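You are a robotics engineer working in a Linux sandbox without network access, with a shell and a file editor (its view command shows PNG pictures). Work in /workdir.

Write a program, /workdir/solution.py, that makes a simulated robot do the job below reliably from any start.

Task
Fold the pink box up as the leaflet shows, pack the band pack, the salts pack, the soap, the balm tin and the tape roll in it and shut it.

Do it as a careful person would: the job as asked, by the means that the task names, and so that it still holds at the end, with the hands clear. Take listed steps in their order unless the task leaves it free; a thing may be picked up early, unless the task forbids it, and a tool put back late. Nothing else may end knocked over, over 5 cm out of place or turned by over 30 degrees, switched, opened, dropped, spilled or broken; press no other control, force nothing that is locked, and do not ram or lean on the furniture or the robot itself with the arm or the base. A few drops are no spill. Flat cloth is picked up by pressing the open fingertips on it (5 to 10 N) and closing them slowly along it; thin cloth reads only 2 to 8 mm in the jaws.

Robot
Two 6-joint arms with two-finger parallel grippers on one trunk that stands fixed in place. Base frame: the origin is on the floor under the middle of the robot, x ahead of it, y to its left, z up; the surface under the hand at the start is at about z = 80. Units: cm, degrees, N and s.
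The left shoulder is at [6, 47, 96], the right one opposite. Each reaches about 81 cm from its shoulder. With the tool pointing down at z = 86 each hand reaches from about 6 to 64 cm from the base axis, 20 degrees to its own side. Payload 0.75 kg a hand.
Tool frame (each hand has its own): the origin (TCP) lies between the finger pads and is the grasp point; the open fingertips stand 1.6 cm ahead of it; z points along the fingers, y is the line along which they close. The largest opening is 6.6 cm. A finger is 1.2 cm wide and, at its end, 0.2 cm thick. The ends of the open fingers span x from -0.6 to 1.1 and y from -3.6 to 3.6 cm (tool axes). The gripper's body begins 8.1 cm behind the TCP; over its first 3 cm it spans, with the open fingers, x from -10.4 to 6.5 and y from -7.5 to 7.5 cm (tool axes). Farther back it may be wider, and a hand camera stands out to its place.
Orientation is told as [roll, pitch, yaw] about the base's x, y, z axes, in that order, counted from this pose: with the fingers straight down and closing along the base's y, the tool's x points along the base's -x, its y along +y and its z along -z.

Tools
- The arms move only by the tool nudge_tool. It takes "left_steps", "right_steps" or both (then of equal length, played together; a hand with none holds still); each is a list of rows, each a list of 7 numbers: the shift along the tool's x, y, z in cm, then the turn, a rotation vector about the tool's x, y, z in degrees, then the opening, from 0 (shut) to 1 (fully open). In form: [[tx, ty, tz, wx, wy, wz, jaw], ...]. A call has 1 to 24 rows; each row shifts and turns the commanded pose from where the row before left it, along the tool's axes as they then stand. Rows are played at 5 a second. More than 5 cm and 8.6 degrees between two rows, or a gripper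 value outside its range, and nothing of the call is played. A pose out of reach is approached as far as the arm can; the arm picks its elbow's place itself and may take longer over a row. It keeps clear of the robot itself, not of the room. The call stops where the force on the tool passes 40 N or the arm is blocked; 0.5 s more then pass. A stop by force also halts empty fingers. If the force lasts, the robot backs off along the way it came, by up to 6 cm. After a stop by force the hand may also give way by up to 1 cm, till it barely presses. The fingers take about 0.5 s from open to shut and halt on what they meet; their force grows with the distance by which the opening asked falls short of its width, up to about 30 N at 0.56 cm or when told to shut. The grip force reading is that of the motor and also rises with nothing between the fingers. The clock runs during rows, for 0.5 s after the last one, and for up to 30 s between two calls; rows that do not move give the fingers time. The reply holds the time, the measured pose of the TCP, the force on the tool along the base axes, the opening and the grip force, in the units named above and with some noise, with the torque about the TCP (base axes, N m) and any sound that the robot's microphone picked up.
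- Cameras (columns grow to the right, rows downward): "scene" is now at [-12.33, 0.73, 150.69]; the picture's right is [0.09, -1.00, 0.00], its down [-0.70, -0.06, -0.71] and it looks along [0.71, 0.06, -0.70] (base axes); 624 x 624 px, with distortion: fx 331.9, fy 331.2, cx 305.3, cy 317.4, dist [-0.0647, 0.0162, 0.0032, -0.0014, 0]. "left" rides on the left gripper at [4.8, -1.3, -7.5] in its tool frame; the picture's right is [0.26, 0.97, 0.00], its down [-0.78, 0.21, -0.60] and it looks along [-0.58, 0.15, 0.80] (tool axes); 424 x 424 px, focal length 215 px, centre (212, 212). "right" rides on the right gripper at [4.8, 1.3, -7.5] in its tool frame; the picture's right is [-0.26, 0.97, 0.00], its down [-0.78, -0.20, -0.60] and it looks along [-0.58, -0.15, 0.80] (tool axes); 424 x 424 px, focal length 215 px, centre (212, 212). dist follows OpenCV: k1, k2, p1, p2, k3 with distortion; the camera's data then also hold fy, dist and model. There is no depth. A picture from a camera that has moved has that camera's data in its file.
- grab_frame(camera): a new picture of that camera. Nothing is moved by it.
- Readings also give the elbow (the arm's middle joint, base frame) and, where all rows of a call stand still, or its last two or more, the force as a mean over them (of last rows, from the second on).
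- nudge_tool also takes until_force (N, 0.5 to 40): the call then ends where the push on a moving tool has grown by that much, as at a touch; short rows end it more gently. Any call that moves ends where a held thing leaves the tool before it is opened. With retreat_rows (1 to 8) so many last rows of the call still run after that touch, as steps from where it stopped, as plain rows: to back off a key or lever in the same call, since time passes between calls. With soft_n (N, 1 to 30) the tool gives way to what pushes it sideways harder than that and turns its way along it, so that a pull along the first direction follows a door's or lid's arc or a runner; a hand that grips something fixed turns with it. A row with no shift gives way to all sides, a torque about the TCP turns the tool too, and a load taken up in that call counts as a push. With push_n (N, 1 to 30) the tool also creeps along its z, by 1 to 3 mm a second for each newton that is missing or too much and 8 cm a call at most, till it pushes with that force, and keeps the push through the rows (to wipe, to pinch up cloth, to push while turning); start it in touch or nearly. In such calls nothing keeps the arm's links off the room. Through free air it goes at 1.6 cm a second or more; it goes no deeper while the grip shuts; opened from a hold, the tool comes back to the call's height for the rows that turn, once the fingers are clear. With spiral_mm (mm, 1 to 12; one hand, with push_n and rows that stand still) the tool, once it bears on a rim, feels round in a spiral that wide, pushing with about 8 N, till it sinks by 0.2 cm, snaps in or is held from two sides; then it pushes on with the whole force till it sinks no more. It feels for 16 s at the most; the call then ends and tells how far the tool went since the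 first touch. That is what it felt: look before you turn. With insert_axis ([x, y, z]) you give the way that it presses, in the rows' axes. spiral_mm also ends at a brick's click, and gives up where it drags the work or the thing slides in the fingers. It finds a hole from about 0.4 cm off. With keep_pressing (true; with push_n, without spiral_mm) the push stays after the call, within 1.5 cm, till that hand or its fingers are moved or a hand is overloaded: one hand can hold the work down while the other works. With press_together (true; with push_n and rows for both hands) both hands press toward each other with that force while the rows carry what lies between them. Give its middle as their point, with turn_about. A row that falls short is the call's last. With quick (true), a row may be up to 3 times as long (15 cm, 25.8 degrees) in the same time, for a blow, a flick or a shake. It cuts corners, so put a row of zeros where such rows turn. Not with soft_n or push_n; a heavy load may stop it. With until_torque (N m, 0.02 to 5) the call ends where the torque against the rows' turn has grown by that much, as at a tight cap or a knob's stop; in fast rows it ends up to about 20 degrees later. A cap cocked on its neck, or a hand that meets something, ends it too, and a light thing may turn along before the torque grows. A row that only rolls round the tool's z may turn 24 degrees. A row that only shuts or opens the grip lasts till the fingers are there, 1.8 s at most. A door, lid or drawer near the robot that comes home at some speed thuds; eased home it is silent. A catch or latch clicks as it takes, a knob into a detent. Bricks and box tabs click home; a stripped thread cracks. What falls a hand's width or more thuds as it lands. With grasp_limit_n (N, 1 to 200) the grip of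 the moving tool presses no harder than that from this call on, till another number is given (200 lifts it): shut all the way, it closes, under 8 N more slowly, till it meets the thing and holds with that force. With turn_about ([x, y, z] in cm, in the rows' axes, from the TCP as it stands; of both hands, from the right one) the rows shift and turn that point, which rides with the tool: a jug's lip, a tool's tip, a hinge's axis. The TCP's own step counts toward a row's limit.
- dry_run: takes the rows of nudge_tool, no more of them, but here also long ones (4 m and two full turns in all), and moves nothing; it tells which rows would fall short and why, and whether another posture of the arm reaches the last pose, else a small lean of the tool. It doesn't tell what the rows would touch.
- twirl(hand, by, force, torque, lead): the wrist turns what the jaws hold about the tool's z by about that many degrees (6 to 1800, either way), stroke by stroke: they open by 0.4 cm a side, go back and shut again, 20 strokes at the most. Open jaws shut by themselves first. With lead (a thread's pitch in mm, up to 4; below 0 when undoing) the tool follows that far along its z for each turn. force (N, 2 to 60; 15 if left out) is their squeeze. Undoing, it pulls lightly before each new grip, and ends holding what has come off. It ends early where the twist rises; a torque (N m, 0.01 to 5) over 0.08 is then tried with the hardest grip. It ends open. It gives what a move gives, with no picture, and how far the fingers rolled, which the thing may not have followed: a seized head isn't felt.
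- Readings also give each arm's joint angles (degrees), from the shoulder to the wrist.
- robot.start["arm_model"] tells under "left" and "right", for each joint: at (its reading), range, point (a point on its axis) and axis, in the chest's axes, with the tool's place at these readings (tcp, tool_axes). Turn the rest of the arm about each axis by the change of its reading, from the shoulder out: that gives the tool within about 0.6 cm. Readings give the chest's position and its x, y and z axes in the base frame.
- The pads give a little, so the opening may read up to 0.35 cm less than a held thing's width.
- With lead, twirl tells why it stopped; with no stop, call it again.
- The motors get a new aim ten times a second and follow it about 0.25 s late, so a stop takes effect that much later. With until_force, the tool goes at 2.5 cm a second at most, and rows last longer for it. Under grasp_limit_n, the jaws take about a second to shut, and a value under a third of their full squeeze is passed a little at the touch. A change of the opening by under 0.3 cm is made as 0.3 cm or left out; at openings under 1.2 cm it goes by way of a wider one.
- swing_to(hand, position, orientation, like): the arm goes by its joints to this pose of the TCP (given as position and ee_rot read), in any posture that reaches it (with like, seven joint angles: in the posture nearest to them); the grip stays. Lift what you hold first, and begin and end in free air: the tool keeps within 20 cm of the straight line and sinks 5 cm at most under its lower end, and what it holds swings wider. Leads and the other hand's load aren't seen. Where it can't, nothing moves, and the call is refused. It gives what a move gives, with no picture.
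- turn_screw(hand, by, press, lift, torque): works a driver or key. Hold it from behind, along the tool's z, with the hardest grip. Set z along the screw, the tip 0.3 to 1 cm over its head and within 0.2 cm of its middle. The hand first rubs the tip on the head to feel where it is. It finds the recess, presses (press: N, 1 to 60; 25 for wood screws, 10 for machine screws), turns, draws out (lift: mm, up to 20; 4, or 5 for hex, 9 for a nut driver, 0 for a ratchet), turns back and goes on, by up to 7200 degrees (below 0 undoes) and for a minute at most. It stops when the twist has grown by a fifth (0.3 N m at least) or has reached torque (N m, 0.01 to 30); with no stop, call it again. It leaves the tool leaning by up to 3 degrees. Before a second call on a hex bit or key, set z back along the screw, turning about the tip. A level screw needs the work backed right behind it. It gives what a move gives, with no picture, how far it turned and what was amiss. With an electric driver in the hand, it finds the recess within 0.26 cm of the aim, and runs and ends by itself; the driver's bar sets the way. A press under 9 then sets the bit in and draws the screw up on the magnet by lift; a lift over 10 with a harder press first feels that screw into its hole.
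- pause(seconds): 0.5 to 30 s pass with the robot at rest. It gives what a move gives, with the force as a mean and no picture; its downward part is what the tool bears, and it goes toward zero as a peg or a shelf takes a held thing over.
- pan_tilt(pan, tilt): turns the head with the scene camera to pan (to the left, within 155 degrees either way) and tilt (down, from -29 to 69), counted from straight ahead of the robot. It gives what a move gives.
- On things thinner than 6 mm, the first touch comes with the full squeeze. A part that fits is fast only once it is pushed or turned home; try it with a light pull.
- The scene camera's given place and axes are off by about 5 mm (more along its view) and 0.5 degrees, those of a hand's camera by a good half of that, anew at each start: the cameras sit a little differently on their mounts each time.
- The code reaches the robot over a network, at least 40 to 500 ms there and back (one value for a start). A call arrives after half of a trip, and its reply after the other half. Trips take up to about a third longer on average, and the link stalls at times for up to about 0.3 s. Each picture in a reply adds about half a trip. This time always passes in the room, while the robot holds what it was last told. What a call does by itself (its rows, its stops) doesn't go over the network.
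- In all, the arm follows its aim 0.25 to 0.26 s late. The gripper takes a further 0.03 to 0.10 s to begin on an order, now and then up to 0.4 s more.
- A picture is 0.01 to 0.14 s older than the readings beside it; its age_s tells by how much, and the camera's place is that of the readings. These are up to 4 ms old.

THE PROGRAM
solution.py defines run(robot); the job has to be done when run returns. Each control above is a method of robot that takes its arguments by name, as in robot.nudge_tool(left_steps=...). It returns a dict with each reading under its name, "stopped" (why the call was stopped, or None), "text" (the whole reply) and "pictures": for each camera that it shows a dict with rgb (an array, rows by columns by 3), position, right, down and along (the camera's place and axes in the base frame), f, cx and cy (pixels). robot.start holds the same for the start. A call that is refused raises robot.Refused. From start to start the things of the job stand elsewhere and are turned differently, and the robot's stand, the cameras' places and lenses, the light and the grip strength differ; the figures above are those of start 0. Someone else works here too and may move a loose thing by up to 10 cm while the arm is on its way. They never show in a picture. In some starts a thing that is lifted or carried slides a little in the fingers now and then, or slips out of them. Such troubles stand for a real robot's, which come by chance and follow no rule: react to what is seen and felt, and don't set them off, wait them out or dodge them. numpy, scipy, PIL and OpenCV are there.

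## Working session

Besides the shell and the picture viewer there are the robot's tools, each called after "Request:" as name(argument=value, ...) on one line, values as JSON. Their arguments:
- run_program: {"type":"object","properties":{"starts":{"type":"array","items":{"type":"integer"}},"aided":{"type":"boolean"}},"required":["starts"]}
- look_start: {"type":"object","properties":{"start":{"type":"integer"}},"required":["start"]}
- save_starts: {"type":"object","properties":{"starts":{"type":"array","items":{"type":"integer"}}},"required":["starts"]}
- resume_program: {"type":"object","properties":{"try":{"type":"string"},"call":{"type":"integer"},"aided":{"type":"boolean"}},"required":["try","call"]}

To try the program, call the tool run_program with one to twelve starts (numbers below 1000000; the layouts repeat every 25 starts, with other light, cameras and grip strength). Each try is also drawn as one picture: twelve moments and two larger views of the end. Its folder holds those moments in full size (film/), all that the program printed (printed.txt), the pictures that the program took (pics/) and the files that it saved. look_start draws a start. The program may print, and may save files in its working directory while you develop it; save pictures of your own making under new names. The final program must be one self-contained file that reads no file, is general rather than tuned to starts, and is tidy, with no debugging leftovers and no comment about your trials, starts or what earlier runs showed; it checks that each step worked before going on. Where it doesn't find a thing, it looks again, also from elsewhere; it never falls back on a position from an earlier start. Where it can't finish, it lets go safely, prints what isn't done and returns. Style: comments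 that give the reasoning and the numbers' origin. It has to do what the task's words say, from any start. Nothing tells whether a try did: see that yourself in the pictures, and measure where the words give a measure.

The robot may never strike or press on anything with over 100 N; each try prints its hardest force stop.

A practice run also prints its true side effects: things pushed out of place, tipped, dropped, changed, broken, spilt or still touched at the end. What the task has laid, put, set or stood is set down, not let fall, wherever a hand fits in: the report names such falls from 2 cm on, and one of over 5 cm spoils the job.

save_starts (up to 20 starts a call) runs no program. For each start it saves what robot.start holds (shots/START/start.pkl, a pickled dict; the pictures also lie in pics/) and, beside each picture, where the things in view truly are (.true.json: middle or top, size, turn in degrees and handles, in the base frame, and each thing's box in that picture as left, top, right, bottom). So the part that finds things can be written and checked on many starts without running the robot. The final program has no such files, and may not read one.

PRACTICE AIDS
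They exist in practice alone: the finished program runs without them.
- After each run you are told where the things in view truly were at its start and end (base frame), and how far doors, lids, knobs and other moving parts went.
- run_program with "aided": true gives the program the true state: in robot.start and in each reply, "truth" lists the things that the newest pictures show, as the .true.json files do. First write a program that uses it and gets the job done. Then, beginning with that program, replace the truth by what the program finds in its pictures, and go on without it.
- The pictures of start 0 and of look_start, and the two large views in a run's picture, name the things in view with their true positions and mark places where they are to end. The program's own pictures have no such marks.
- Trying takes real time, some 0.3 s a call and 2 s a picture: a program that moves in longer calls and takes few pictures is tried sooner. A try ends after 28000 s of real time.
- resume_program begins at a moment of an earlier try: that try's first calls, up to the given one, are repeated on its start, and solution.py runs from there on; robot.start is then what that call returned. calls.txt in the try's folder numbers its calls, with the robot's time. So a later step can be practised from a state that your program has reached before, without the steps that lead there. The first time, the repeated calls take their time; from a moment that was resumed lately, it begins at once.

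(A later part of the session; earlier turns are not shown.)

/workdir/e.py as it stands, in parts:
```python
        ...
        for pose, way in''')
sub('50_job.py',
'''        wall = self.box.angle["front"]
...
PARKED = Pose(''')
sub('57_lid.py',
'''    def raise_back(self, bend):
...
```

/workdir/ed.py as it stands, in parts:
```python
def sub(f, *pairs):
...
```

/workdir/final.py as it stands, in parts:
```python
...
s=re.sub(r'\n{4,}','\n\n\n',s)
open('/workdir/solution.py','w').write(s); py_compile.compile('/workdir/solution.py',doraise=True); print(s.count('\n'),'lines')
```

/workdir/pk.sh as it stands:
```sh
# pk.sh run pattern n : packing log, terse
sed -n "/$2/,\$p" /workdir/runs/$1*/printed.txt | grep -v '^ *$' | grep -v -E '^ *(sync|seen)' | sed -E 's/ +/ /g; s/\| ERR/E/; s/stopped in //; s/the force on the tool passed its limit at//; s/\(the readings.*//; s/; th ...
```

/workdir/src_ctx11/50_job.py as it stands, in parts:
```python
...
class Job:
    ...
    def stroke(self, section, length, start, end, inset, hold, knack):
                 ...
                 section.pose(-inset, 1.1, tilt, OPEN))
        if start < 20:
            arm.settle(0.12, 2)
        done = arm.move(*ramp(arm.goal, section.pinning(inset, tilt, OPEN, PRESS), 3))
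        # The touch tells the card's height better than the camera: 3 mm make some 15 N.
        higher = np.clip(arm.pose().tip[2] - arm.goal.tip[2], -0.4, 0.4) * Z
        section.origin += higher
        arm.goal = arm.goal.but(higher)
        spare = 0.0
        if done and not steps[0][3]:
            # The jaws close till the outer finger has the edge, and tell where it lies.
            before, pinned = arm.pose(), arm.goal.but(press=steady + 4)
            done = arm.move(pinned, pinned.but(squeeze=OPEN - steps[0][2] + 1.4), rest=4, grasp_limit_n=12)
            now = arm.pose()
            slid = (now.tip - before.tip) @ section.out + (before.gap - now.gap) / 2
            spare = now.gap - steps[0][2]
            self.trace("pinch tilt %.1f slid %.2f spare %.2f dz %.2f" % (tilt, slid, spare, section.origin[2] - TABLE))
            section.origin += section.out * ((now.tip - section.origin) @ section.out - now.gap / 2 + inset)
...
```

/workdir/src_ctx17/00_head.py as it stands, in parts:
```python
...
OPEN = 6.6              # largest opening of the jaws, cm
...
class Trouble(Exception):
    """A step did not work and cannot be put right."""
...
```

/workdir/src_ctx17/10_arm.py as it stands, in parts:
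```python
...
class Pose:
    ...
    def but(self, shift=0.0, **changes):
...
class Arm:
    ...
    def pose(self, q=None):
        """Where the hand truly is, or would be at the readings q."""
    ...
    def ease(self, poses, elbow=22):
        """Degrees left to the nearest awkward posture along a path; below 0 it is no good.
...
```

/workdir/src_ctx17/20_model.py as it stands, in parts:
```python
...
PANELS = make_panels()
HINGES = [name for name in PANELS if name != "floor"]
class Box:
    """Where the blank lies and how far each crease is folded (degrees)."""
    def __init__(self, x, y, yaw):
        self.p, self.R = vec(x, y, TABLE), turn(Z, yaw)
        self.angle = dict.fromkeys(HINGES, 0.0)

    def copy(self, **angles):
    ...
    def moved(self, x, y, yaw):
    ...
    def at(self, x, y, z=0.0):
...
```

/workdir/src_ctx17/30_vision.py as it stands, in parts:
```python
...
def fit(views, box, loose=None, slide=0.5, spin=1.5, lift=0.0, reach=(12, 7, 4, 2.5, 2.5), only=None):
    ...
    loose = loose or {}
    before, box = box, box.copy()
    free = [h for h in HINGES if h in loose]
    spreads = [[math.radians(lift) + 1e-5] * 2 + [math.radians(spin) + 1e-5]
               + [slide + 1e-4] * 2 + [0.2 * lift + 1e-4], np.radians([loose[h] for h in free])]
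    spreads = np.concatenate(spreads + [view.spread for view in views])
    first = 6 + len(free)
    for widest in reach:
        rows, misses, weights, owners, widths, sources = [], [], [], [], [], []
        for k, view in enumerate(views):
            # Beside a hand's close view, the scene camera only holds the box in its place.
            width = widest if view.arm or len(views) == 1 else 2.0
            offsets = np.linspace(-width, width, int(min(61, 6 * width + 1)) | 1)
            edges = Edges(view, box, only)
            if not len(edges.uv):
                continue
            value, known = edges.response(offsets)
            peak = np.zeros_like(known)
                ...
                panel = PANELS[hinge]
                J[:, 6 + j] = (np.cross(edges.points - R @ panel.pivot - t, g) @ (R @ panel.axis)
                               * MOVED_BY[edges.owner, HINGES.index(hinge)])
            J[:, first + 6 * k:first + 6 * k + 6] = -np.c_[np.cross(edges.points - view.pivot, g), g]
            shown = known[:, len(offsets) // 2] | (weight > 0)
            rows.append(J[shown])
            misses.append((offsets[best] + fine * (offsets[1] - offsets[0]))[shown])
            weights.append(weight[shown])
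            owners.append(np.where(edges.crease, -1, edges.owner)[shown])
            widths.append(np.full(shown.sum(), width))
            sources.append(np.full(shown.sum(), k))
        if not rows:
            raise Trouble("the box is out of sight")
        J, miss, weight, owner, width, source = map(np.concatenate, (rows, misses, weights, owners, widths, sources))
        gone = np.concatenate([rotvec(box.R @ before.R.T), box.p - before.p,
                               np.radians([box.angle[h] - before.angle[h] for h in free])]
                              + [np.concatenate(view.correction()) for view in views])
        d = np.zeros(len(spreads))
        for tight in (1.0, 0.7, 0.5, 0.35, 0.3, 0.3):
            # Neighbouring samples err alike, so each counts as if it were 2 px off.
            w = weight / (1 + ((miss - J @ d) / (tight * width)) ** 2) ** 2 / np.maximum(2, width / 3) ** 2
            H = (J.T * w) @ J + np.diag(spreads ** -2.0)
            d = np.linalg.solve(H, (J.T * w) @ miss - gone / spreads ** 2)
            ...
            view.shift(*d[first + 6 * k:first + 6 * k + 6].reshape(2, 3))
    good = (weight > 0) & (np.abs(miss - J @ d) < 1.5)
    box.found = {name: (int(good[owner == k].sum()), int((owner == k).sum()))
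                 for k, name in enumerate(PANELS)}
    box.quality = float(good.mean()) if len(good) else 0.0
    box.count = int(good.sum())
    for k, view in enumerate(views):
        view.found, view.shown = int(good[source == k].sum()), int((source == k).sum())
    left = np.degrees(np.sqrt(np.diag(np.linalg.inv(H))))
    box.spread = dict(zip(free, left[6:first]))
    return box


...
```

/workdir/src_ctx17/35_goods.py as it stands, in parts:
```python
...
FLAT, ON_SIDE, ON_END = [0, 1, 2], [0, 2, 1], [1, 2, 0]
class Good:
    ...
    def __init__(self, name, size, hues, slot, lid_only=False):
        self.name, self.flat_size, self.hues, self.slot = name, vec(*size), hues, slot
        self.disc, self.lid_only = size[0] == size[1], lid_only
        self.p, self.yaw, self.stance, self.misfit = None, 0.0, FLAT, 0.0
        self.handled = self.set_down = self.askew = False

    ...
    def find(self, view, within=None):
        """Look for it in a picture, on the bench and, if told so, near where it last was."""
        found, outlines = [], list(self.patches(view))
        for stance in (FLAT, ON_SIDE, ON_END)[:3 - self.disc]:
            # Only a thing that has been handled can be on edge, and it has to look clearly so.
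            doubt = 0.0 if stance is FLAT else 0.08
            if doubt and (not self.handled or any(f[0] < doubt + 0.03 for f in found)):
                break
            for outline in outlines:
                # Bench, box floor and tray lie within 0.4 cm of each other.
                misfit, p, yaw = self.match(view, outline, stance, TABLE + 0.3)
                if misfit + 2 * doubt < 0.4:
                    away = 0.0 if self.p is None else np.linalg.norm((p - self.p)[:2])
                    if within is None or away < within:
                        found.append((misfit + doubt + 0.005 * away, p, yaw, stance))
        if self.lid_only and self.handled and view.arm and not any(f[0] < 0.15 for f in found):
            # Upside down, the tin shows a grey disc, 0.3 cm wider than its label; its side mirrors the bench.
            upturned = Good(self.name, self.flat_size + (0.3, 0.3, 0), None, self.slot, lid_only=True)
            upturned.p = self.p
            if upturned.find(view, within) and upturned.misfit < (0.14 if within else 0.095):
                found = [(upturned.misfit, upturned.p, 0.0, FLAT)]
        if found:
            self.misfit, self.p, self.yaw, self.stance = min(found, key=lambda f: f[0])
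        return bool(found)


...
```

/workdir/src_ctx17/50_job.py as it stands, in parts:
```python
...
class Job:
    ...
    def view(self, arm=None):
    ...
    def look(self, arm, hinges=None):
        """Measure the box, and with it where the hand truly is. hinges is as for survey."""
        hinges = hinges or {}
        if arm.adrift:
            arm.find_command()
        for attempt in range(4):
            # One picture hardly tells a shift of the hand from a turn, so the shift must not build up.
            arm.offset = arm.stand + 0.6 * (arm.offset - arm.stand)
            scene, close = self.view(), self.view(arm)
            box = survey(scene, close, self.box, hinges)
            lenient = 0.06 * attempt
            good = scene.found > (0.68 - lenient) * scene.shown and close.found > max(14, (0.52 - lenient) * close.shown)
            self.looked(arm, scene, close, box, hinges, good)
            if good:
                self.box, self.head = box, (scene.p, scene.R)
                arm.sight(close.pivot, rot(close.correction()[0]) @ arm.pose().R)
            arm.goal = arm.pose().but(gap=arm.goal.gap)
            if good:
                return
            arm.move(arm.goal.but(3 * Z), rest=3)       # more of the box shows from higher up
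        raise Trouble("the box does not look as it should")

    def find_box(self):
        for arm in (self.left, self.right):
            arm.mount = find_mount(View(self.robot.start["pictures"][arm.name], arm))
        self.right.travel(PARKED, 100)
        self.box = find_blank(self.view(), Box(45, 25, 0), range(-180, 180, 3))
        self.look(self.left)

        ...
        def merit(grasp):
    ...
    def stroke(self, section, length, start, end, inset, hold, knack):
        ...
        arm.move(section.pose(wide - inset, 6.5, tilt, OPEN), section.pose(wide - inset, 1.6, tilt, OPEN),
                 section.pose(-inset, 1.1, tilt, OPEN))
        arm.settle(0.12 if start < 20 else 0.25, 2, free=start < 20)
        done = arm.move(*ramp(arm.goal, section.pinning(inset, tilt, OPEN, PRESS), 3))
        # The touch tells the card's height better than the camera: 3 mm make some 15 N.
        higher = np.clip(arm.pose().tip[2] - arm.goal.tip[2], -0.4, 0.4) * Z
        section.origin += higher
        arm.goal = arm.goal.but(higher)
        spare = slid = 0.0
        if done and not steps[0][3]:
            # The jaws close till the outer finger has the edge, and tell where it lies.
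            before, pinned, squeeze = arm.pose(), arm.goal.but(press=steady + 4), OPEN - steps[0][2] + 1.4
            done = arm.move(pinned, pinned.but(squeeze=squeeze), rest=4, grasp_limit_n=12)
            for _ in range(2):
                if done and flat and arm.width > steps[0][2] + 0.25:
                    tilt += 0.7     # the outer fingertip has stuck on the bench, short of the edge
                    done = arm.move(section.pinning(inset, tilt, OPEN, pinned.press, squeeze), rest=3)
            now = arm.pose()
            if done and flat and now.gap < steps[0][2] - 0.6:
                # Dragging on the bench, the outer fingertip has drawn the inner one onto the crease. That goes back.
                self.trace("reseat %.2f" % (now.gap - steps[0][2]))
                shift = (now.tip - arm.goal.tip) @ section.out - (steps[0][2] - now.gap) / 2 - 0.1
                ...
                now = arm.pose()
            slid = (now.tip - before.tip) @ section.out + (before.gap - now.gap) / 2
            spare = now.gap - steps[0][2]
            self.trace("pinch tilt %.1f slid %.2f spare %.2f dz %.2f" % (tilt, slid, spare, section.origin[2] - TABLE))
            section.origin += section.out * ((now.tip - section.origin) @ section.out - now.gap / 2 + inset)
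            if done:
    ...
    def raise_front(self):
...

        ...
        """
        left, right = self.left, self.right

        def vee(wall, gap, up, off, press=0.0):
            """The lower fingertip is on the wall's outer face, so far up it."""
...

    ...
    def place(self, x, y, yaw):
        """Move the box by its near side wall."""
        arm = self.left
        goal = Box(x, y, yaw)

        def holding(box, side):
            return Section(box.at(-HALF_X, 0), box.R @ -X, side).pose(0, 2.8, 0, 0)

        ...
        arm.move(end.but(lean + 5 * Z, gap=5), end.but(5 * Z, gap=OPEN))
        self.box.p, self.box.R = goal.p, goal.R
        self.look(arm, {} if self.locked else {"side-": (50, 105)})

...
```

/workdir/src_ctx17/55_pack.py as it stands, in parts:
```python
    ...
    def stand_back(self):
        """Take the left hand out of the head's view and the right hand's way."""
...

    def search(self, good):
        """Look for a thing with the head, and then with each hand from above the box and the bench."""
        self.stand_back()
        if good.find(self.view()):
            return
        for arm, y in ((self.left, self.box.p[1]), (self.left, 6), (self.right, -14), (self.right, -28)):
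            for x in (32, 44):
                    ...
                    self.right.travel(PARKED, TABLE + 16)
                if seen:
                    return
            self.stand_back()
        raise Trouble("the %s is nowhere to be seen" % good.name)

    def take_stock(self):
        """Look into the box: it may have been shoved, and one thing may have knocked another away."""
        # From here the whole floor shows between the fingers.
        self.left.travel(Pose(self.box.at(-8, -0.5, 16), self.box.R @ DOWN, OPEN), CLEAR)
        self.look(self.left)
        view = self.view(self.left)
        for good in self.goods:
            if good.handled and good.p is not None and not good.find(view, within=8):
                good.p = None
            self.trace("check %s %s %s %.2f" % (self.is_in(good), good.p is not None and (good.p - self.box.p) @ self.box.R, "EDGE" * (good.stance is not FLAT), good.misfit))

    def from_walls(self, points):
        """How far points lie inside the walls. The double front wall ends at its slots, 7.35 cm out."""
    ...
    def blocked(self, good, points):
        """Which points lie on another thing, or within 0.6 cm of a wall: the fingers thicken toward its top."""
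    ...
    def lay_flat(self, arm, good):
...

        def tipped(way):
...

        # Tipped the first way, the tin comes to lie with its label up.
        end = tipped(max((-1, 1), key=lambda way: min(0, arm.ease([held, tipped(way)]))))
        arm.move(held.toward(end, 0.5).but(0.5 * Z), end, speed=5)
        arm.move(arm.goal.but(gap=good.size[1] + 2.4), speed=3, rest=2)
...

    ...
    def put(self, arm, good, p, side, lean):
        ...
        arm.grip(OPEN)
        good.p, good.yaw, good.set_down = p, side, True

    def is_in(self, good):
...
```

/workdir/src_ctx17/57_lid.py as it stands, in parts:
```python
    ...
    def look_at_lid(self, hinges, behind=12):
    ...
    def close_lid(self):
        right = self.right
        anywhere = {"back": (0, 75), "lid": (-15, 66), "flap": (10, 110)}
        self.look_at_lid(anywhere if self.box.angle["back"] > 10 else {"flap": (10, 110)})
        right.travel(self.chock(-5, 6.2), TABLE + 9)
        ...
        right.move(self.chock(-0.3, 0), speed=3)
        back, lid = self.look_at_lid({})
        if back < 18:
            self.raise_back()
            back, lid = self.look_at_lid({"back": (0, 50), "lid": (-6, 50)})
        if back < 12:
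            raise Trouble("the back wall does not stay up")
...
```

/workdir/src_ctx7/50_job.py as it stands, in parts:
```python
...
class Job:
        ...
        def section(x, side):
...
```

```bash
cd /workdir && python3 - <<'E'
from ed import sub
sub('50_job.py', '''                self.box, self.head = box, (scene.p, scene.R)
''', '''                self.note_box(box)
                self.head = scene.p, scene.R
''', '''    def find_box(self):''', '''    def note_box(self, box):
        """Take in where the box is now. What lies in it has gone along."""
        for good in self.goods:
            if good.p is not None and self.from_walls(good.p) > 0:
                good.p = box.at(*(good.p - self.box.p) @ self.box.R)
                good.yaw += box.yaw - self.box.yaw
        self.box = box

    def find_box(self):''', '''        self.box.p, self.box.R = goal.p, goal.R
''', '''        self.note_box(goal)
''', '''        goal = Box(x, y, yaw)

        def holding''', '''        goal = self.box.moved(x, y, yaw)

        def holding''',
'''        spare = slid = 0.0
''', '''        spare = 0.0
''', '''            before, pinned, squeeze = arm.pose(), arm.goal.but(press=steady + 4), OPEN - steps[0][2] + 1.4
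''', '''            pinned, squeeze = arm.goal.but(press=steady + 4), OPEN - steps[0][2] + 1.4
''', '''            slid = (now.tip - before.tip) @ section.out + (before.gap - now.gap) / 2
''', '', '''"pinch tilt %.1f slid %.2f spare %.2f dz %.2f" % (tilt, slid, spare,''', '''"pinch tilt %.1f spare %.2f dz %.2f" % (tilt, spare,''')
sub('35_goods.py', '''        self.p, self.yaw, self.stance, self.misfit = None, 0.0, FLAT, 0.0
''', '''        self.p, self.yaw, self.stance = None, 0.0, FLAT
        self.misfit, self.tolerance = 0.0, 0.4      # cm between its outline and the one that was seen
''', 'if misfit + 2 * doubt < 0.4:', 'if misfit + 2 * doubt < self.tolerance:')
sub('55_pack.py', '''    def search(self, good):
        """Look for a thing with the head, and then with each hand from above the box and the bench."""
        self.stand_back()
        if good.find(self.view()):
            return
''', '''    def look_round(self, good):
        """Look for a thing with the head, and then with each hand from above the box and the bench."""
        self.stand_back()
        if good.find(self.view()):
            return True
''', '''                if seen:
                    return
            self.stand_back()
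        raise Trouble("the %s is nowhere to be seen" % good.name)
''', '''                if seen:
                    return True
            self.stand_back()
        return False

    def search(self, good):
        if self.look_round(good):
            return
        if good.handled:
            # What has fallen may lean on a wall, where it looks odd, or lie hidden behind one.
            self.place(*self.box.at(0, 6)[:2], 0)
        good.tolerance = 0.6
        if not self.look_round(good):
            raise Trouble("the %s is nowhere to be seen" % good.name)
''', '''        # Tipped the first way, the tin comes to lie with its label up.
        end = tipped(max((-1, 1), key=lambda way: min(0, arm.ease([held, tipped(way)]))))
''', '''        def merit(way):
            # The thing and the leaning fingers take up some 7 cm on that side.
            steps = np.arange(1, 7.1, 0.5)
            free = np.append(self.blocked(good, good.p + np.outer(steps, way * across)), True).argmax()
            return min(0, arm.ease([held, tipped(way)])) + free / 2

        # Tipped the first way, the tin comes to lie with its label up.
        end = tipped(max((-1, 1), key=merit))
''', '''        good.p, good.yaw, good.set_down = p, side, True
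''', '''        good.p, good.yaw, good.set_down, good.tolerance = p, side, True, 0.4
''')
E
sh pk.sh 096_start401 'laid flat' 14
```

```text
 laid flat err [-0.2 0.1 -0.6] w4.3/4.3 gf 0.0 [40.4, 22.0]
 found True soap [33.0 8.4 80.3] -34 m0.0 [40.4, 22.0]
 side 146 lean 0 room 2.0 [40.4, 22.0]
 around err [-0.1 0.2 -0. ] w5.4/5.4 gf 0.1 [40.4, 22.0]
 gripped err [ 0.3 -0.2 -0. ] w3.8/0.0 gf 5.3 [40.4, 22.0]
look 709 l s246/281 h51/82 box [40.9 22.4] 0.2 ([0.5 0.4]) E
 down err [0.1 0.2 0. ] w3.6/0.0 gf 7.2 [40.4, 22.0]
 packed True [4. 3.1 0.1] [40.4, 22.0]
 found True balm tin [40.7 -9.3 80.3] -2 m0.0 [40.4, 22.0]
 side 122 lean 25 room 2.0 [40.4, 22.0]
 around err [ 0.2 0.3 -0.3] w6.3/6.2 gf 0.0 [40.4, 22.0]
 gripped err [ 0.2 -0.2 0.6] w4.3/0.0 gf 8.8 [40.4, 22.0]
Trying to pack the goods: TEST DROP balm tin at [ 0.5 -10.3 7.5].
look 735 l s222/265 h175/202 box [40.8 22.4] 0.1 ([0.4 0.3]) E
```

```bash
cd /workdir && python3 - <<'E'
from ed import sub
sub('50_job.py', '''        self.note_box(goal)
''', '''        self.note_box(self.box.moved(x, y, yaw))
''', '''        goal = self.box.moved(x, y, yaw)
''', '''        goal = Box(x, y, yaw)
''')
E
python3 final.py; python3 -m pyflakes solution.py 2>&1 | head; grep -n "trace\|looked" solution.py; awk 'length>125' solution.py | wc -l; head -12 solution.py
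```

```text
2162 lines
python3.13: No module named pyflakes
0
import math
import re

import cv2
import numpy as np
from scipy.spatial.transform import Rotation

TABLE = 80.0            # height of the bench top, cm
OPEN = 6.6              # largest opening of the jaws, cm
TIP = np.array([0.3, 0.0, 1.6])         # midway between the fingertips, in tool axes
DOWN = np.diag([-1.0, 1.0, -1.0])       # tool axes at orientation [0, 0, 0]
X, Y, Z = np.eye(3)
```

```bash
cd /workdir && python3 - <<'E'
from ed import sub
sub('00_head.py', '''import math
import re
''', '''"""Fold the pink mailer box as its leaflet shows, pack five goods in it and shut it.

The blank is modelled as stiff panels on creases. The model is fitted to the pictures of the
head and of a hand, which tells where the box is, how far each crease is folded and where the
hand truly is. The left hand folds, with one fingertip holding the card down; the right one
holds up the front wall, backs the box and fetches goods that the left one cannot reach.
Every step is checked in a new picture, and is repeated if it has not worked.

Units are cm, degrees and N, and places are in the base frame, unless a comment says otherwise.
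"""
import math
import re
''')
E
cat > lint.py <<'E'
import ast,re,collections
s=open('/workdir/solution.py').read(); t=ast.parse(s)
for f in ast.walk(t):
    if isinstance(f,ast.FunctionDef):
        st={n.id for n in ast.walk(f) if isinstance(n,ast.Name) and isinstance(n.ctx,ast.Store)}|{a.arg for a in f.args.args}
        ld={n.id for n in ast.walk(f) if isinstance(n,ast.Name) and isinstance(n.ctx,ast.Load)}
        if st-ld-{'_','self'}: print('unused in',f.name,st-ld-{'_','self'})
words=collections.Counter(re.findall(r'\w+',re.sub(r'"""[\s\S]*?"""|#.*','',s)))
for n in ast.walk(t):
    if isinstance(n,(ast.FunctionDef,ast.ClassDef)) and words[n.name]<2: print('unused def',n.name)
for n in t.body:
    if isinstance(n,ast.Assign):
        for m in ast.walk(n.targets[0]):
            if isinstance(m,ast.Name) and words[m.id]<2: print('unused const',m.id)
sa={n.attr for n in ast.walk(t) if isinstance(n,ast.Attribute) and isinstance(n.ctx,ast.Store)}
la={n.attr for n in ast.walk(t) if isinstance(n,ast.Attribute) and isinstance(n.ctx,ast.Load)}
print('attrs never read',sa-la)
E
python3 final.py; python3 lint.py; grep -n "\.found\|\.spread\|\.count\|\.quality\|lift" solution.py | grep -v "#\|lifted" | head -40
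```

```text
2172 lines
unused in raise_front {'left'}
unused in close_lid {'lid'}
unused def run
attrs never read set()
165:        self.clicks += " ".join(re.findall(r"heard: (.*)", reply["text"])).count("click")
210:        lift = max(0.5, 1.15 + 0.06 * (reach - 38))
211:        return self.learnt + np.radians([[-0.2, -lift, -0.55, -0.25, -0.3, -0.3],
320:        Each joint is turned to and fro, which lifts the hand by about 2 cm. What it
777:def fit(views, box, loose=None, slide=0.5, spin=1.5, lift=0.0, reach=(12, 7, 4, 2.5, 2.5), only=None):
781:    (cm), spin and lift (degrees) are the spreads of the box's pose. Returns the new box,
782:    with box.found, the share of each panel's edges in view that was found, and
783:    box.spread, what is left of the creases' spreads.
788:    spreads = [[math.radians(lift) + 1e-5] * 2 + [math.radians(spin) + 1e-5]
789:               + [slide + 1e-4] * 2 + [0.2 * lift + 1e-4], np.radians([loose[h] for h in free])]
790:    spreads = np.concatenate(spreads + [view.spread for view in views])
845:    box.found = {name: (int(good[owner == k].sum()), int((owner == k).sum()))
847:    box.quality = float(good.mean()) if len(good) else 0.0
848:    box.count = int(good.sum())
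850:        view.found, view.shown = int(good[source == k].sum()), int((source == k).sum())
852:    box.spread = dict(zip(free, left[6:first]))
1066:        """The inner fingertip is at (u, v); a positive tilt lifts the outer one."""
1181:    spread, scene.spread = scene.spread, scene.spread / 100
1183:    if new.quality < 0.7:
1186:        new = max(new, other, key=lambda b: b.quality)
1187:    scene.spread, views = spread, [scene, close]
1229:        view.spread = np.repeat([math.radians(off[0]), off[1]], 3)
1246:            good = scene.found > (0.68 - lenient) * scene.shown and close.found > max(14, (0.52 - lenient) * close.shown)
1980:        one too wide just lifts the box's back a little, and the goods' weight bends the right one.
```

```bash
cd /workdir && python3 - <<'E'
from ed import sub
sub('30_vision.py', 'spin=1.5, lift=0.0, reach', 'spin=1.5, reach',
'''    (cm), spin and lift (degrees) are the spreads of the box's pose. Returns the new box,
    with box.found, the share of each panel's edges in view that was found, and
    box.spread, what is left of the creases' spreads.
''', '''    (cm) and spin (degrees) are the spreads of the box's pose, which stays flat on the bench.
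    Returns the new box, with the share of its edges that was found as its quality. Each
    view is left with the counts of the edge points that it should show, and that were found.
''', '''    spreads = [[math.radians(lift) + 1e-5] * 2 + [math.radians(spin) + 1e-5]
               + [slide + 1e-4] * 2 + [0.2 * lift + 1e-4], np.radians([loose[h] for h in free])]
''', '''    spreads = [[1e-5, 1e-5, math.radians(spin), slide, slide, 1e-4], np.radians([loose[h] for h in free])]
''', '''        rows, misses, weights, owners, widths, sources = [], [], [], [], [], []
''', '''        rows, misses, weights, widths, sources = [], [], [], [], []
''', '''            owners.append(np.where(edges.crease, -1, edges.owner)[shown])
''', '', '''        J, miss, weight, owner, width, source = map(np.concatenate, (rows, misses, weights, owners, widths, sources))
''', '''        J, miss, weight, width, source = map(np.concatenate, (rows, misses, weights, widths, sources))
''', '''    box.found = {name: (int(good[owner == k].sum()), int((owner == k).sum()))
                 for k, name in enumerate(PANELS)}
''', '', '''    box.count = int(good.sum())
''', '', '''    left = np.degrees(np.sqrt(np.diag(np.linalg.inv(H))))
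    box.spread = dict(zip(free, left[6:first]))
''', '')
sub('20_model.py', '''        self.angle = dict.fromkeys(HINGES, 0.0)
''', '''        self.angle, self.quality = dict.fromkeys(HINGES, 0.0), 0.0
''')
sub('50_job.py', '''        left, right = self.left, self.right

        def vee''', '''        right = self.right

        def vee''')
sub('57_lid.py', '''        back, lid = self.look_at_lid({})
''', '''        back = self.look_at_lid({})[0]
''', '''            back, lid = self.look_at_lid({"back": (0, 50), "lid": (-6, 50)})
''', '''            back = self.look_at_lid({"back": (0, 50), "lid": (-6, 50)})[0]
''')
E
python3 final.py; python3 lint.py; python3 t_rep.py 096_start419 9 31; cp solution.py final_v1.py
```

```text
2165 lines
unused def run
attrs never read set()
9 ([45.1, 25.2, 80.1], 14.0, 0) [45.17 25.32 80.  ] 13.552007012215162 373 400 319 330  | 
31 ([45.8, 25.0, 80.2], 14.0, 0) [46.06 25.23 80.  ] 13.878772163406422 291 313 96 108 side-=22 | side-=-6
```

Request:
run_program(starts=[500,501,502,503,504,505,506,507,508,509,510,511])

```text
start 500: the program ran to its end; ended at 1554 s after 721 calls; force stops 0; side effects: none; picture: runs/097_start500/film.png
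truly, at the start (base frame, cm): pink box middle [44.4, 25.4, 80.1], turned -34.0 degrees; band pack middle [42.6, -4.0, 81.5], turned -84.0 degrees; pink box inside top [44.5, 25.6, 80.3], turned -34.0 degrees; salts pack middle [35.2, -4.2, 81.6], turned -91.0 degrees; soap middle [27.9, -4.6, 81.3], turned -85.0 degrees; balm tin middle [39.6, -13.9, 81.3], turned -87.0 degrees; tape roll middle [31.1, -14.4, 81.6], turned -87.0 degrees; dark goods tray middle [35.4, -9.0, 80.5], turned -87.0 degrees; pink box front wall middle [38.5, 16.6, 80.1], turned to -0.0 degrees (shut 90.0, open 0.0); pink box wall top middle [37.0, 14.3, 80.1], turned to -0.0 degrees (shut 90.0, open 0.0); pink box inner wall middle [35.4, 12.0, 80.1], turned to -0.0 degrees (shut 90.0, open 0.0); pink box left front ear middle [27.1, 24.0, 80.1], turned to -0.0 degrees (shut 90.0, open 0.0); add key middle [53.1, -10.5, 85.9], slid to -0.0 (shut 0.0, open 0.2); pink box left side middle [33.0, 33.0, 80.1], turned to 0.0 degrees (shut 90.0, open 0.0); start key middle [53.1, -14.5, 85.9], slid to -0.0 (shut 0.0, open 0.2); clear key middle [53.1, -18.5, 85.9], slid to -0.0 (shut 0.0, open 0.2)
truly, at the end (base frame, cm): pink box inside top [40.4, 21.6, 80.3], turned 0.0 degrees; pink box back wall middle [40.3, 29.7, 82.6], turned to 87.6 degrees (shut 90.0, open 0.0); pink box lid middle [40.4, 22.1, 84.7], turned to 94.8 degrees (shut 90.0, open 0.0); pink box left lid wing middle [30.0, 21.8, 82.9], turned to 101.1 degrees (shut 90.0, open 0.0); pink box left side middle [29.2, 21.3, 82.6], turned to 89.7 degrees (shut 90.0, open 0.0); pink box wall top middle [40.4, 13.5, 85.0], turned to 94.2 degrees (shut 90.0, open 0.0); pink box right side middle [51.5, 21.4, 82.6], turned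 to 89.7 degrees (shut 90.0, open 0.0); pink box lid flap middle [40.4, 14.4, 82.4], turned to 84.9 degrees (shut 90.0, open 0.0); pink box inner wall middle [40.4, 13.9, 82.6], turned to 84.9 degrees (shut 90.0, open 0.0); pink box front wall middle [40.4, 13.2, 82.6], turned to 89.4 degrees (shut 90.0, open 0.0); middle bench drawer middle [45.0, 25.0, 66.8], slid to 0.0 (shut 0.0, open 36.0); strap ring middle [49.7, -24.5, 80.2], turned 0.0 degrees; clear key middle [53.1, -18.5, 85.9], slid to -0.0 (shut 0.0, open 0.2); start key middle [53.1, -14.5, 85.9], slid to -0.0 (shut 0.0, open 0.2); dark goods tray middle [35.4, -9.2, 80.5], turned -87.0 degrees; hold timer middle [52.5, -14.5, 82.9], turned -90.0 degrees
truly, parts that move: pink box front wall turns from 90 (shut) to 0 (open) degrees: -0 at the start, -0.2 to 91.9 on the way, 89.4 at the end; pink box wall top turns from 90 (shut) to 0 (open) degrees: -0 at the start, -0 to 151.1 on the way, 94.2 at the end; pink box inner wall turns from 90 (shut) to 0 (open) degrees: -0 at the start, -1.2 to 102.9 on the way, 84.9 at the end; pink box left front ear turns from 90 (shut) to 0 (open) degrees: -0 at the start, -43.3 to 147.4 on the way, 89.6 at the end; add key slides from 0 (shut) to 2 (open) mm: -0 at the start, -0 to -0 on the way, -0 at the end; pink box left side turns from 90 (shut) to 0 (open) degrees: 0 at the start, 0 to 150.3 on the way, 89.7 at the end; start key slides from 0 (shut) to 2 (open) mm: -0 at the start, -0 to -0 on the way, -0 at the end; clear key slides from 0 (shut) to 2 (open) mm: -0 at the start, -0 to -0 on the way, -0 at the end
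Trying to fold in the near ears: the box has crept away.
The box is folded, packed and shut.

start 501: the program ran to its end; ended at 1502 s after 863 calls; force stops 5, the hardest at 49 N; side effects: none; picture: runs/097_start501/film.png
truly, at the start (base frame, cm): pink box middle [46.9, 27.0, 80.1], turned 32.0 degrees; band pack middle [43.5, 0.6, 81.5], turned -87.0 degrees; pink box inside top [46.8, 27.2, 80.3], turned 32.0 degrees; salts pack middle [36.1, 0.8, 81.6], turned -94.0 degrees; soap middle [28.8, 0.7, 81.3], turned -88.0 degrees; balm tin middle [40.0, -9.2, 81.3], turned -90.0 degrees; tape roll middle [31.5, -9.2, 81.6], turned -90.0 degrees; dark goods tray middle [36.0, -4.0, 80.5], turned -90.0 degrees; start key middle [53.1, -9.5, 85.9], slid to -0.0 (shut 0.0, open 0.2); clear key middle [53.1, -13.5, 85.9], slid to -0.0 (shut 0.0, open 0.2); add key middle [53.1, -5.5, 85.9], slid to -0.0 (shut 0.0, open 0.2); hold timer middle [52.5, -9.5, 82.9], turned -90.0 degrees; pink box left side middle [35.4, 19.9, 80.1], turned to 0.0 degrees (shut 90.0, open 0.0); pink box left back ear middle [29.8, 28.9, 80.1], turned to 0.0 degrees (shut 90.0, open 0.0); strap ring middle [49.7, -19.5, 80.2], turned 0.0 degrees; pink box back wall middle [41.3, 36.1, 80.1], turned to -0.0 degrees (shut 90.0, open 0.0)
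truly, at the end (base frame, cm): pink box inside top [40.6, 21.2, 80.3], turned 2.0 degrees; pink box back wall middle [40.3, 29.3, 82.6], turned to 87.9 degrees (shut 90.0, open 0.0); pink box lid middle [40.6, 21.7, 84.9], turned to 93.0 degrees (shut 90.0, open 0.0); pink box left lid wing middle [30.2, 21.0, 83.1], turned to 98.4 degrees (shut 90.0, open 0.0); pink box left side middle [29.5, 20.6, 82.6], turned to 90.6 degrees (shut 90.0, open 0.0); pink box wall top middle [40.9, 13.2, 85.0], turned to 91.9 degrees (shut 90.0, open 0.0); pink box right side middle [51.8, 21.5, 82.6], turned to 89.6 degrees (shut 90.0, open 0.0); pink box lid flap middle [40.9, 14.0, 82.8], turned to 86.8 degrees (shut 90.0, open 0.0); pink box inner wall middle [40.9, 13.6, 82.6], turned to 87.2 degrees (shut 90.0, open 0.0); pink box front wall middle [41.0, 12.9, 82.6], turned to 89.4 degrees (shut 90.0, open 0.0); middle bench drawer middle [45.0, 30.0, 66.8], slid to 0.0 (shut 0.0, open 36.0); strap ring middle [49.7, -19.5, 80.2], turned 0.0 degrees; clear key middle [53.1, -13.5, 85.9], slid to -0.0 (shut 0.0, open 0.2); start key middle [53.1, -9.5, 85.9], slid to -0.0 (shut 0.0, open 0.2); dark goods tray middle [36.0, -4.1, 80.5], turned -90.0 degrees; hold timer middle [52.5, -9.5, 82.9], turned -90.0 degrees
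truly, parts that move: start key slides from 0 (shut) to 2 (open) mm: -0 at the start, -0 to -0 on the way, -0 at the end; clear key slides from 0 (shut) to 2 (open) mm: -0 at the start, -0 to -0 on the way, -0 at the end; add key slides from 0 (shut) to 2 (open) mm: -0 at the start, -0 to -0 on the way, -0 at the end; pink box left side turns from 90 (shut) to 0 (open) degrees: 0 at the start, 0 to 139.9 on the way, 90.6 at the end; pink box left back ear turns from 90 (shut) to 0 (open) degrees: 0 at the start, -8.5 to 170 on the way, 93.6 at the end; pink box back wall turns from 90 (shut) to 0 (open) degrees: -0 at the start, -0.9 to 90.7 on the way, 87.9 at the end; pink box left lid wing turns from 90 (shut) to 0 (open) degrees: 0 at the start, 0 to 164.7 on the way, 98.4 at the end; pink box left front ear turns from 90 (shut) to 0 (open) degrees: -0 at the start, -8.2 to 151.2 on the way, 89.6 at the end
Trying to fold in the near ears: the box has crept away.
Trying to fold up the near wing: the wing- panel would not fold.
Trying to pack the goods: the band pack slipped out.
The box is folded, packed and shut.

start 502: the program ran to its end; ended at 1627 s after 802 calls; force stops 0; side effects: none; picture: runs/097_start502/film.png
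truly, at the start (base frame, cm): pink box middle [44.6, 24.4, 80.1], turned 1.0 degrees; band pack middle [53.5, -4.4, 81.5], turned -87.0 degrees; pink box inside top [44.6, 24.6, 80.3], turned 1.0 degrees; salts pack middle [46.1, -4.2, 81.6], turned -94.0 degrees; soap middle [38.8, -4.3, 81.3], turned -88.0 degrees; balm tin middle [50.0, -14.2, 81.3], turned -90.0 degrees; tape roll middle [41.5, -14.2, 81.6], turned -90.0 degrees; dark goods tray middle [46.0, -9.0, 80.5], turned -90.0 degrees; pink box left side middle [31.0, 24.1, 80.1], turned to -0.0 degrees (shut 90.0, open 0.0); pink box inner wall middle [44.9, 8.2, 80.1], turned to -0.0 degrees (shut 90.0, open 0.0); pink box left front ear middle [31.2, 13.4, 80.1], turned to -0.0 degrees (shut 90.0, open 0.0); pink box left back ear middle [30.8, 34.7, 80.1], turned to 0.0 degrees (shut 90.0, open 0.0); pink box wall top middle [44.9, 11.0, 80.1], turned to -0.0 degrees (shut 90.0, open 0.0); pink box front wall middle [44.8, 13.8, 80.1], turned to -0.0 degrees (shut 90.0, open 0.0); pink box back wall middle [44.4, 35.0, 80.1], turned to -0.0 degrees (shut 90.0, open 0.0); add key middle [63.1, -10.5, 85.9], slid to -0.0 (shut 0.0, open 0.2)
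truly, at the end (base frame, cm): pink box inside top [39.8, 21.3, 80.3], turned 3.0 degrees; pink box back wall middle [39.4, 29.4, 82.6], turned to 87.6 degrees (shut 90.0, open 0.0); pink box lid middle [39.7, 21.9, 84.7], turned to 94.8 degrees (shut 90.0, open 0.0); pink box left side middle [28.7, 20.6, 82.6], turned to 91.5 degrees (shut 90.0, open 0.0); pink box wall top middle [40.1, 13.3, 85.0], turned to 91.1 degrees (shut 90.0, open 0.0); pink box right side middle [50.9, 21.7, 82.6], turned to 89.7 degrees (shut 90.0, open 0.0); pink box lid flap middle [40.1, 14.1, 82.4], turned to 84.8 degrees (shut 90.0, open 0.0); pink box inner wall middle [40.1, 13.7, 82.6], turned to 88.0 degrees (shut 90.0, open 0.0); pink box front wall middle [40.2, 13.0, 82.6], turned to 89.4 degrees (shut 90.0, open 0.0); middle bench drawer middle [55.0, 25.0, 66.8], slid to 0.0 (shut 0.0, open 36.0); dark goods tray middle [46.0, -9.0, 80.5], turned -90.0 degrees; strap ring middle [59.7, -24.5, 80.2], turned 0.0 degrees; clear key middle [63.1, -18.5, 85.9], slid to -0.0 (shut 0.0, open 0.2); start key middle [63.1, -14.5, 85.9], slid to -0.0 (shut 0.0, open 0.2); hold timer middle [62.5, -14.5, 82.9], turned -90.0 degrees
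truly, parts that move: pink box left side turns from 90 (shut) to 0 (open) degrees: -0 at the start, -0 to 147.1 on the way, 91.5 at the end; pink box inner wall turns from 90 (shut) to 0 (open) degrees: -0 at the start, -1.2 to 105.2 on the way, 88 at the end; pink box left front ear turns from 90 (shut) to 0 (open) degrees: -0 at the start, -29.4 to 144.4 on the way, 89.6 at the end; pink box left back ear turns from 90 (shut) to 0 (open) degrees: 0 at the start, -29.3 to 168.4 on the way, 89.5 at the end; pink box wall top turns from 90 (shut) to 0 (open) degrees: -0 at the start, -0 to 142.6 on the way, 91.1 at the end; pink box front wall turns from 90 (shut) to 0 (open) degrees: -0 at the start, -0.6 to 90.6 on the way, 89.4 at the end; pink box back wall turns from 90 (shut) to 0 (open) degrees: -0 at the start, -0.8 to 90.7 on the way, 87.6 at the end; add key slides from 0 (shut) to 2 (open) mm: -0 at the start, -0 to -0 on the way, -0 at the end
Trying to fold up the near side: the box has crept away.
Trying to fold in the near ears: the box has crept away.
The box is folded, packed and shut.

start 503: the program ran to its end; ended at 1430 s after 692 calls; force stops 1, the hardest at 53 N; side effects: none; picture: runs/097_start503/film.png
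truly, at the start (base frame, cm): pink box middle [44.5, 36.3, 80.1], turned -7.0 degrees; band pack middle [48.5, 5.6, 81.5], turned -87.0 degrees; pink box inside top [44.6, 36.5, 80.3], turned -7.0 degrees; salts pack middle [41.1, 5.8, 81.6], turned -94.0 degrees; soap middle [33.8, 5.7, 81.3], turned -88.0 degrees; balm tin middle [45.0, -4.2, 81.3], turned -90.0 degrees; tape roll middle [36.5, -4.2, 81.6], turned -90.0 degrees; dark goods tray middle [41.0, 1.0, 80.5], turned -90.0 degrees; start key middle [58.1, -4.5, 85.9], slid to -0.0 (shut 0.0, open 0.2); add key middle [58.1, -0.5, 85.9], slid to -0.0 (shut 0.0, open 0.2); clear key middle [58.1, -8.5, 85.9], slid to -0.0 (shut 0.0, open 0.2); hold timer middle [57.5, -4.5, 82.9], turned -90.0 degrees; strap ring middle [54.7, -14.5, 80.2], turned 0.0 degrees; pink box inner wall middle [42.4, 20.3, 80.1], turned to -0.0 degrees (shut 90.0, open 0.0); pink box left front ear middle [29.7, 27.4, 80.1], turned to -0.0 degrees (shut 90.0, open 0.0); pink box wall top middle [42.8, 23.0, 80.1], turned to -0.0 degrees (shut 90.0, open 0.0)
truly, at the end (base frame, cm): pink box inside top [40.2, 27.1, 80.3], turned 1.0 degrees; pink box back wall middle [40.0, 35.2, 82.6], turned to 87.6 degrees (shut 90.0, open 0.0); pink box lid middle [40.1, 27.6, 84.7], turned to 94.8 degrees (shut 90.0, open 0.0); pink box left side middle [29.1, 26.7, 82.6], turned to 91.2 degrees (shut 90.0, open 0.0); pink box wall top middle [40.3, 19.1, 85.0], turned to 94.0 degrees (shut 90.0, open 0.0); pink box right side middle [51.3, 27.2, 82.6], turned to 89.7 degrees (shut 90.0, open 0.0); pink box lid flap middle [40.3, 19.9, 82.4], turned to 84.9 degrees (shut 90.0, open 0.0); pink box inner wall middle [40.3, 19.4,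 82.6], turned to 85.1 degrees (shut 90.0, open 0.0); pink box front wall middle [40.3, 18.7, 82.6], turned to 89.4 degrees (shut 90.0, open 0.0); middle bench drawer middle [50.0, 35.0, 66.8], slid to 0.0 (shut 0.0, open 36.0); dark goods tray middle [41.1, 0.9, 80.5], turned -90.0 degrees; strap ring middle [54.7, -14.5, 80.2], turned 0.0 degrees; clear key middle [58.1, -8.5, 85.9], slid to -0.0 (shut 0.0, open 0.2); add key middle [58.1, -0.5, 85.9], slid to -0.0 (shut 0.0, open 0.2); right bench drawer middle [50.0, -39.7, 66.8], slid to 0.0 (shut 0.0, open 36.0)
truly, parts that move: start key slides from 0 (shut) to 2 (open) mm: -0 at the start, -0 to -0 on the way, -0 at the end; add key slides from 0 (shut) to 2 (open) mm: -0 at the start, -0 to -0 on the way, -0 at the end; clear key slides from 0 (shut) to 2 (open) mm: -0 at the start, -0 to -0 on the way, -0 at the end; pink box inner wall turns from 90 (shut) to 0 (open) degrees: -0 at the start, -1.2 to 100.5 on the way, 85.1 at the end; pink box left front ear turns from 90 (shut) to 0 (open) degrees: -0 at the start, -51.2 to 145.7 on the way, 89.6 at the end; pink box wall top turns from 90 (shut) to 0 (open) degrees: -0 at the start, -0 to 137.3 on the way, 94 at the end; pink box front wall turns from 90 (shut) to 0 (open) degrees: -0 at the start, -0.1 to 90.6 on the way, 89.4 at the end; pink box left side turns from 90 (shut) to 0 (open) degrees: 0 at the start, 0 to 152.5 on the way, 91.2 at the end
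The box is folded, packed and shut.

start 504: the program ran to its end; ended at 1605 s after 914 calls; force stops 1, the hardest at 86 N; side effects: none; picture: runs/097_start504/film.png
truly, at the start (base frame, cm): pink box middle [51.1, 28.3, 80.1], turned -13.0 degrees; band pack middle [52.9, 1.3, 81.5], turned -87.0 degrees; pink box inside top [51.1, 28.5, 80.3], turned -13.0 degrees; salts pack middle [45.5, 1.4, 81.6], turned -94.0 degrees; soap middle [38.2, 1.3, 81.3], turned -88.0 degrees; balm tin middle [49.4, -8.6, 81.3], turned -90.0 degrees; tape roll middle [40.9, -8.6, 81.6], turned -90.0 degrees; dark goods tray middle [45.4, -3.4, 80.5], turned -90.0 degrees; pink box left front ear middle [35.4, 20.9, 80.1], turned to -0.0 degrees (shut 90.0, open 0.0); pink box left side middle [37.8, 31.3, 80.1], turned to 0.0 degrees (shut 90.0, open 0.0); pink box front wall middle [48.7, 17.9, 80.1], turned to -0.0 degrees (shut 90.0, open 0.0); pink box wall top middle [48.1, 15.2, 80.1], turned to -0.0 degrees (shut 90.0, open 0.0); pink box inner wall middle [47.5, 12.6, 80.1], turned to -0.0 degrees (shut 90.0, open 0.0); add key middle [63.1, -5.5, 85.9], slid to -0.0 (shut 0.0, open 0.2); start key middle [63.1, -9.5, 85.9], slid to -0.0 (shut 0.0, open 0.2); pink box left back ear middle [40.2, 41.6, 80.1], turned to 0.0 degrees (shut 90.0, open 0.0)
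truly, at the end (base frame, cm): pink box middle [40.4, 26.3, 80.1], turned -3.0 degrees; band pack middle [34.2, 30.4, 81.4], turned -13.0 degrees; pink box inside top [40.4, 26.5, 80.3], turned -3.0 degrees; salts pack middle [32.2, 25.7, 81.5], turned -3.0 degrees; soap middle [44.5, 29.6, 81.2], turned -5.0 degrees; balm tin middle [38.1, 23.4, 81.2], turned -65.0 degrees; tape roll middle [46.1, 22.8, 81.5], turned -52.0 degrees; pink box lid flap middle [41.9, 51.8, 91.6], turned to 56.7 degrees (shut 90.0, open 0.0); pink box lid middle [41.5, 45.6, 85.3], turned to 26.2 degrees (shut 90.0, open 0.0); pink box left lid wing middle [31.1, 45.3, 87.0], turned to 98.9 degrees (shut 90.0, open 0.0); pink box right lid wing middle [51.9, 44.2, 87.0], turned to 98.7 degrees (shut 90.0, open 0.0); pink box back wall middle [41.0, 36.9, 80.5], turned to 8.6 degrees (shut 90.0, open 0.0); pink box left back ear middle [32.5, 34.9, 82.6], turned to 82.8 degrees (shut 90.0, open 0.0); pink box right back ear middle [49.3, 33.4, 82.6], turned to 94.0 degrees (shut 90.0, open 0.0); pink box left side middle [29.3, 26.9, 82.6], turned to 89.4 degrees (shut 90.0, open 0.0); pink box right side middle [51.6, 25.7, 82.6], turned to 89.4 degrees (shut 90.0, open 0.0)
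truly, parts that move: pink box left front ear turns from 90 (shut) to 0 (open) degrees: -0 at the start, -32.2 to 147.5 on the way, 89.6 at the end; pink box left side turns from 90 (shut) to 0 (open) degrees: 0 at the start, 0 to 147.7 on the way, 89.4 at the end; pink box front wall turns from 90 (shut) to 0 (open) degrees: -0 at the start, -0.1 to 91.9 on the way, 89.4 at the end; pink box wall top turns from 90 (shut) to 0 (open) degrees: -0 at the start, -0.1 to 150.2 on the way, 91.8 at the end; pink box inner wall turns from 90 (shut) to 0 (open) degrees: -0 at the start, -1.2 to 106.5 on the way, 87.5 at the end; add key slides from 0 (shut) to 2 (open) mm: -0 at the start, -0 to -0 on the way, -0 at the end; start key slides from 0 (shut) to 2 (open) mm: -0 at the start, -0 to -0 on the way, -0 at the end; pink box left back ear turns from 90 (shut) to 0 (open) degrees: 0 at the start, -32.1 to 160.8 on the way, 82.8 at the end
Trying to fold in the near ears: the box has crept away.
Trying to shut the lid: the back wall does not stay up.
Trying to shut the lid: the back wall does not stay up.
Trying to shut the lid: the back wall does not stay up.
Trying to shut the lid: the back wall does not stay up.
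Trying to shut the lid: the back wall does not stay up.
Trying to shut the lid: the back wall does not stay up.
Trying to shut the lid: the back wall does not stay up.
Not done: shut the lid.

start 505: the program ran to its end; ended at 1278 s after 717 calls; force stops 0; side effects: none; picture: runs/097_start505/film.png
truly, at the start (base frame, cm): pink box middle [41.3, 26.7, 80.1], turned 3.0 degrees; band pack middle [43.5, -4.4, 81.5], turned -87.0 degrees; pink box inside top [41.3, 26.9, 80.3], turned 3.0 degrees; salts pack middle [36.1, -4.2, 81.6], turned -94.0 degrees; soap middle [28.8, -4.3, 81.3], turned -88.0 degrees; balm tin middle [40.0, -14.2, 81.3], turned -90.0 degrees; tape roll middle [31.5, -14.2, 81.6], turned -90.0 degrees; dark goods tray middle [36.0, -9.0, 80.5], turned -90.0 degrees; add key middle [53.1, -10.5, 85.9], slid to -0.0 (shut 0.0, open 0.2); start key middle [53.1, -14.5, 85.9], slid to -0.0 (shut 0.0, open 0.2); pink box left side middle [27.7, 25.9, 80.1], turned to 0.0 degrees (shut 90.0, open 0.0); pink box front wall middle [41.9, 16.1, 80.1], turned to -0.0 degrees (shut 90.0, open 0.0); clear key middle [53.1, -18.5, 85.9], slid to -0.0 (shut 0.0, open 0.2); pink box left front ear middle [28.3, 15.2, 80.1], turned to -0.0 degrees (shut 90.0, open 0.0); hold timer middle [52.5, -14.5, 82.9], turned -90.0 degrees; pink box wall top middle [42.0, 13.3, 80.1], turned to -0.0 degrees (shut 90.0, open 0.0)
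truly, at the end (base frame, cm): pink box inside top [40.6, 22.3, 80.3], turned 1.0 degrees; pink box back wall middle [40.5, 30.4, 82.6], turned to 87.6 degrees (shut 90.0, open 0.0); pink box lid middle [40.6, 22.8, 84.7], turned to 94.9 degrees (shut 90.0, open 0.0); pink box left side middle [29.5, 22.0, 82.6], turned to 91.5 degrees (shut 90.0, open 0.0); pink box wall top middle [40.7, 14.2, 85.0], turned to 93.6 degrees (shut 90.0, open 0.0); pink box right side middle [51.8, 22.2, 82.6], turned to 89.7 degrees (shut 90.0, open 0.0); pink box lid flap middle [40.7, 15.1, 82.4], turned to 84.8 degrees (shut 90.0, open 0.0); pink box inner wall middle [40.7, 14.6, 82.6], turned to 85.5 degrees (shut 90.0, open 0.0); pink box front wall middle [40.7, 13.9, 82.6], turned to 89.4 degrees (shut 90.0, open 0.0); middle bench drawer middle [45.0, 25.0, 66.8], slid to 0.0 (shut 0.0, open 36.0); strap ring middle [49.7, -24.5, 80.2], turned 0.0 degrees; clear key middle [53.1, -18.5, 85.9], slid to -0.0 (shut 0.0, open 0.2); start key middle [53.1, -14.5, 85.9], slid to -0.0 (shut 0.0, open 0.2); dark goods tray middle [36.0, -9.1, 80.5], turned -90.0 degrees; hold timer middle [52.5, -14.5, 82.9], turned -90.0 degrees; add key middle [53.1, -10.5, 85.9], slid to -0.0 (shut 0.0, open 0.2)
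truly, parts that move: add key slides from 0 (shut) to 2 (open) mm: -0 at the start, -0 to -0 on the way, -0 at the end; start key slides from 0 (shut) to 2 (open) mm: -0 at the start, -0 to -0 on the way, -0 at the end; pink box left side turns from 90 (shut) to 0 (open) degrees: 0 at the start, 0 to 150.8 on the way, 91.5 at the end; pink box front wall turns from 90 (shut) to 0 (open) degrees: -0 at the start, -0.4 to 91 on the way, 89.4 at the end; clear key slides from 0 (shut) to 2 (open) mm: -0 at the start, -0 to -0 on the way, -0 at the end; pink box left front ear turns from 90 (shut) to 0 (open) degrees: -0 at the start, -45.4 to 137.2 on the way, 89.6 at the end; pink box wall top turns from 90 (shut) to 0 (open) degrees: -0 at the start, -0 to 145.1 on the way, 93.6 at the end; pink box inner wall turns from 90 (shut) to 0 (open) degrees: -0 at the start, -1.7 to 108.2 on the way, 85.5 at the end
Trying to fold in the near ears: the box has crept away.
The box is folded, packed and shut.

start 506: the program ran to its end; ended at 1828 s after 963 calls; force stops 5, the hardest at 52 N; side effects: none; picture: runs/097_start506/film.png
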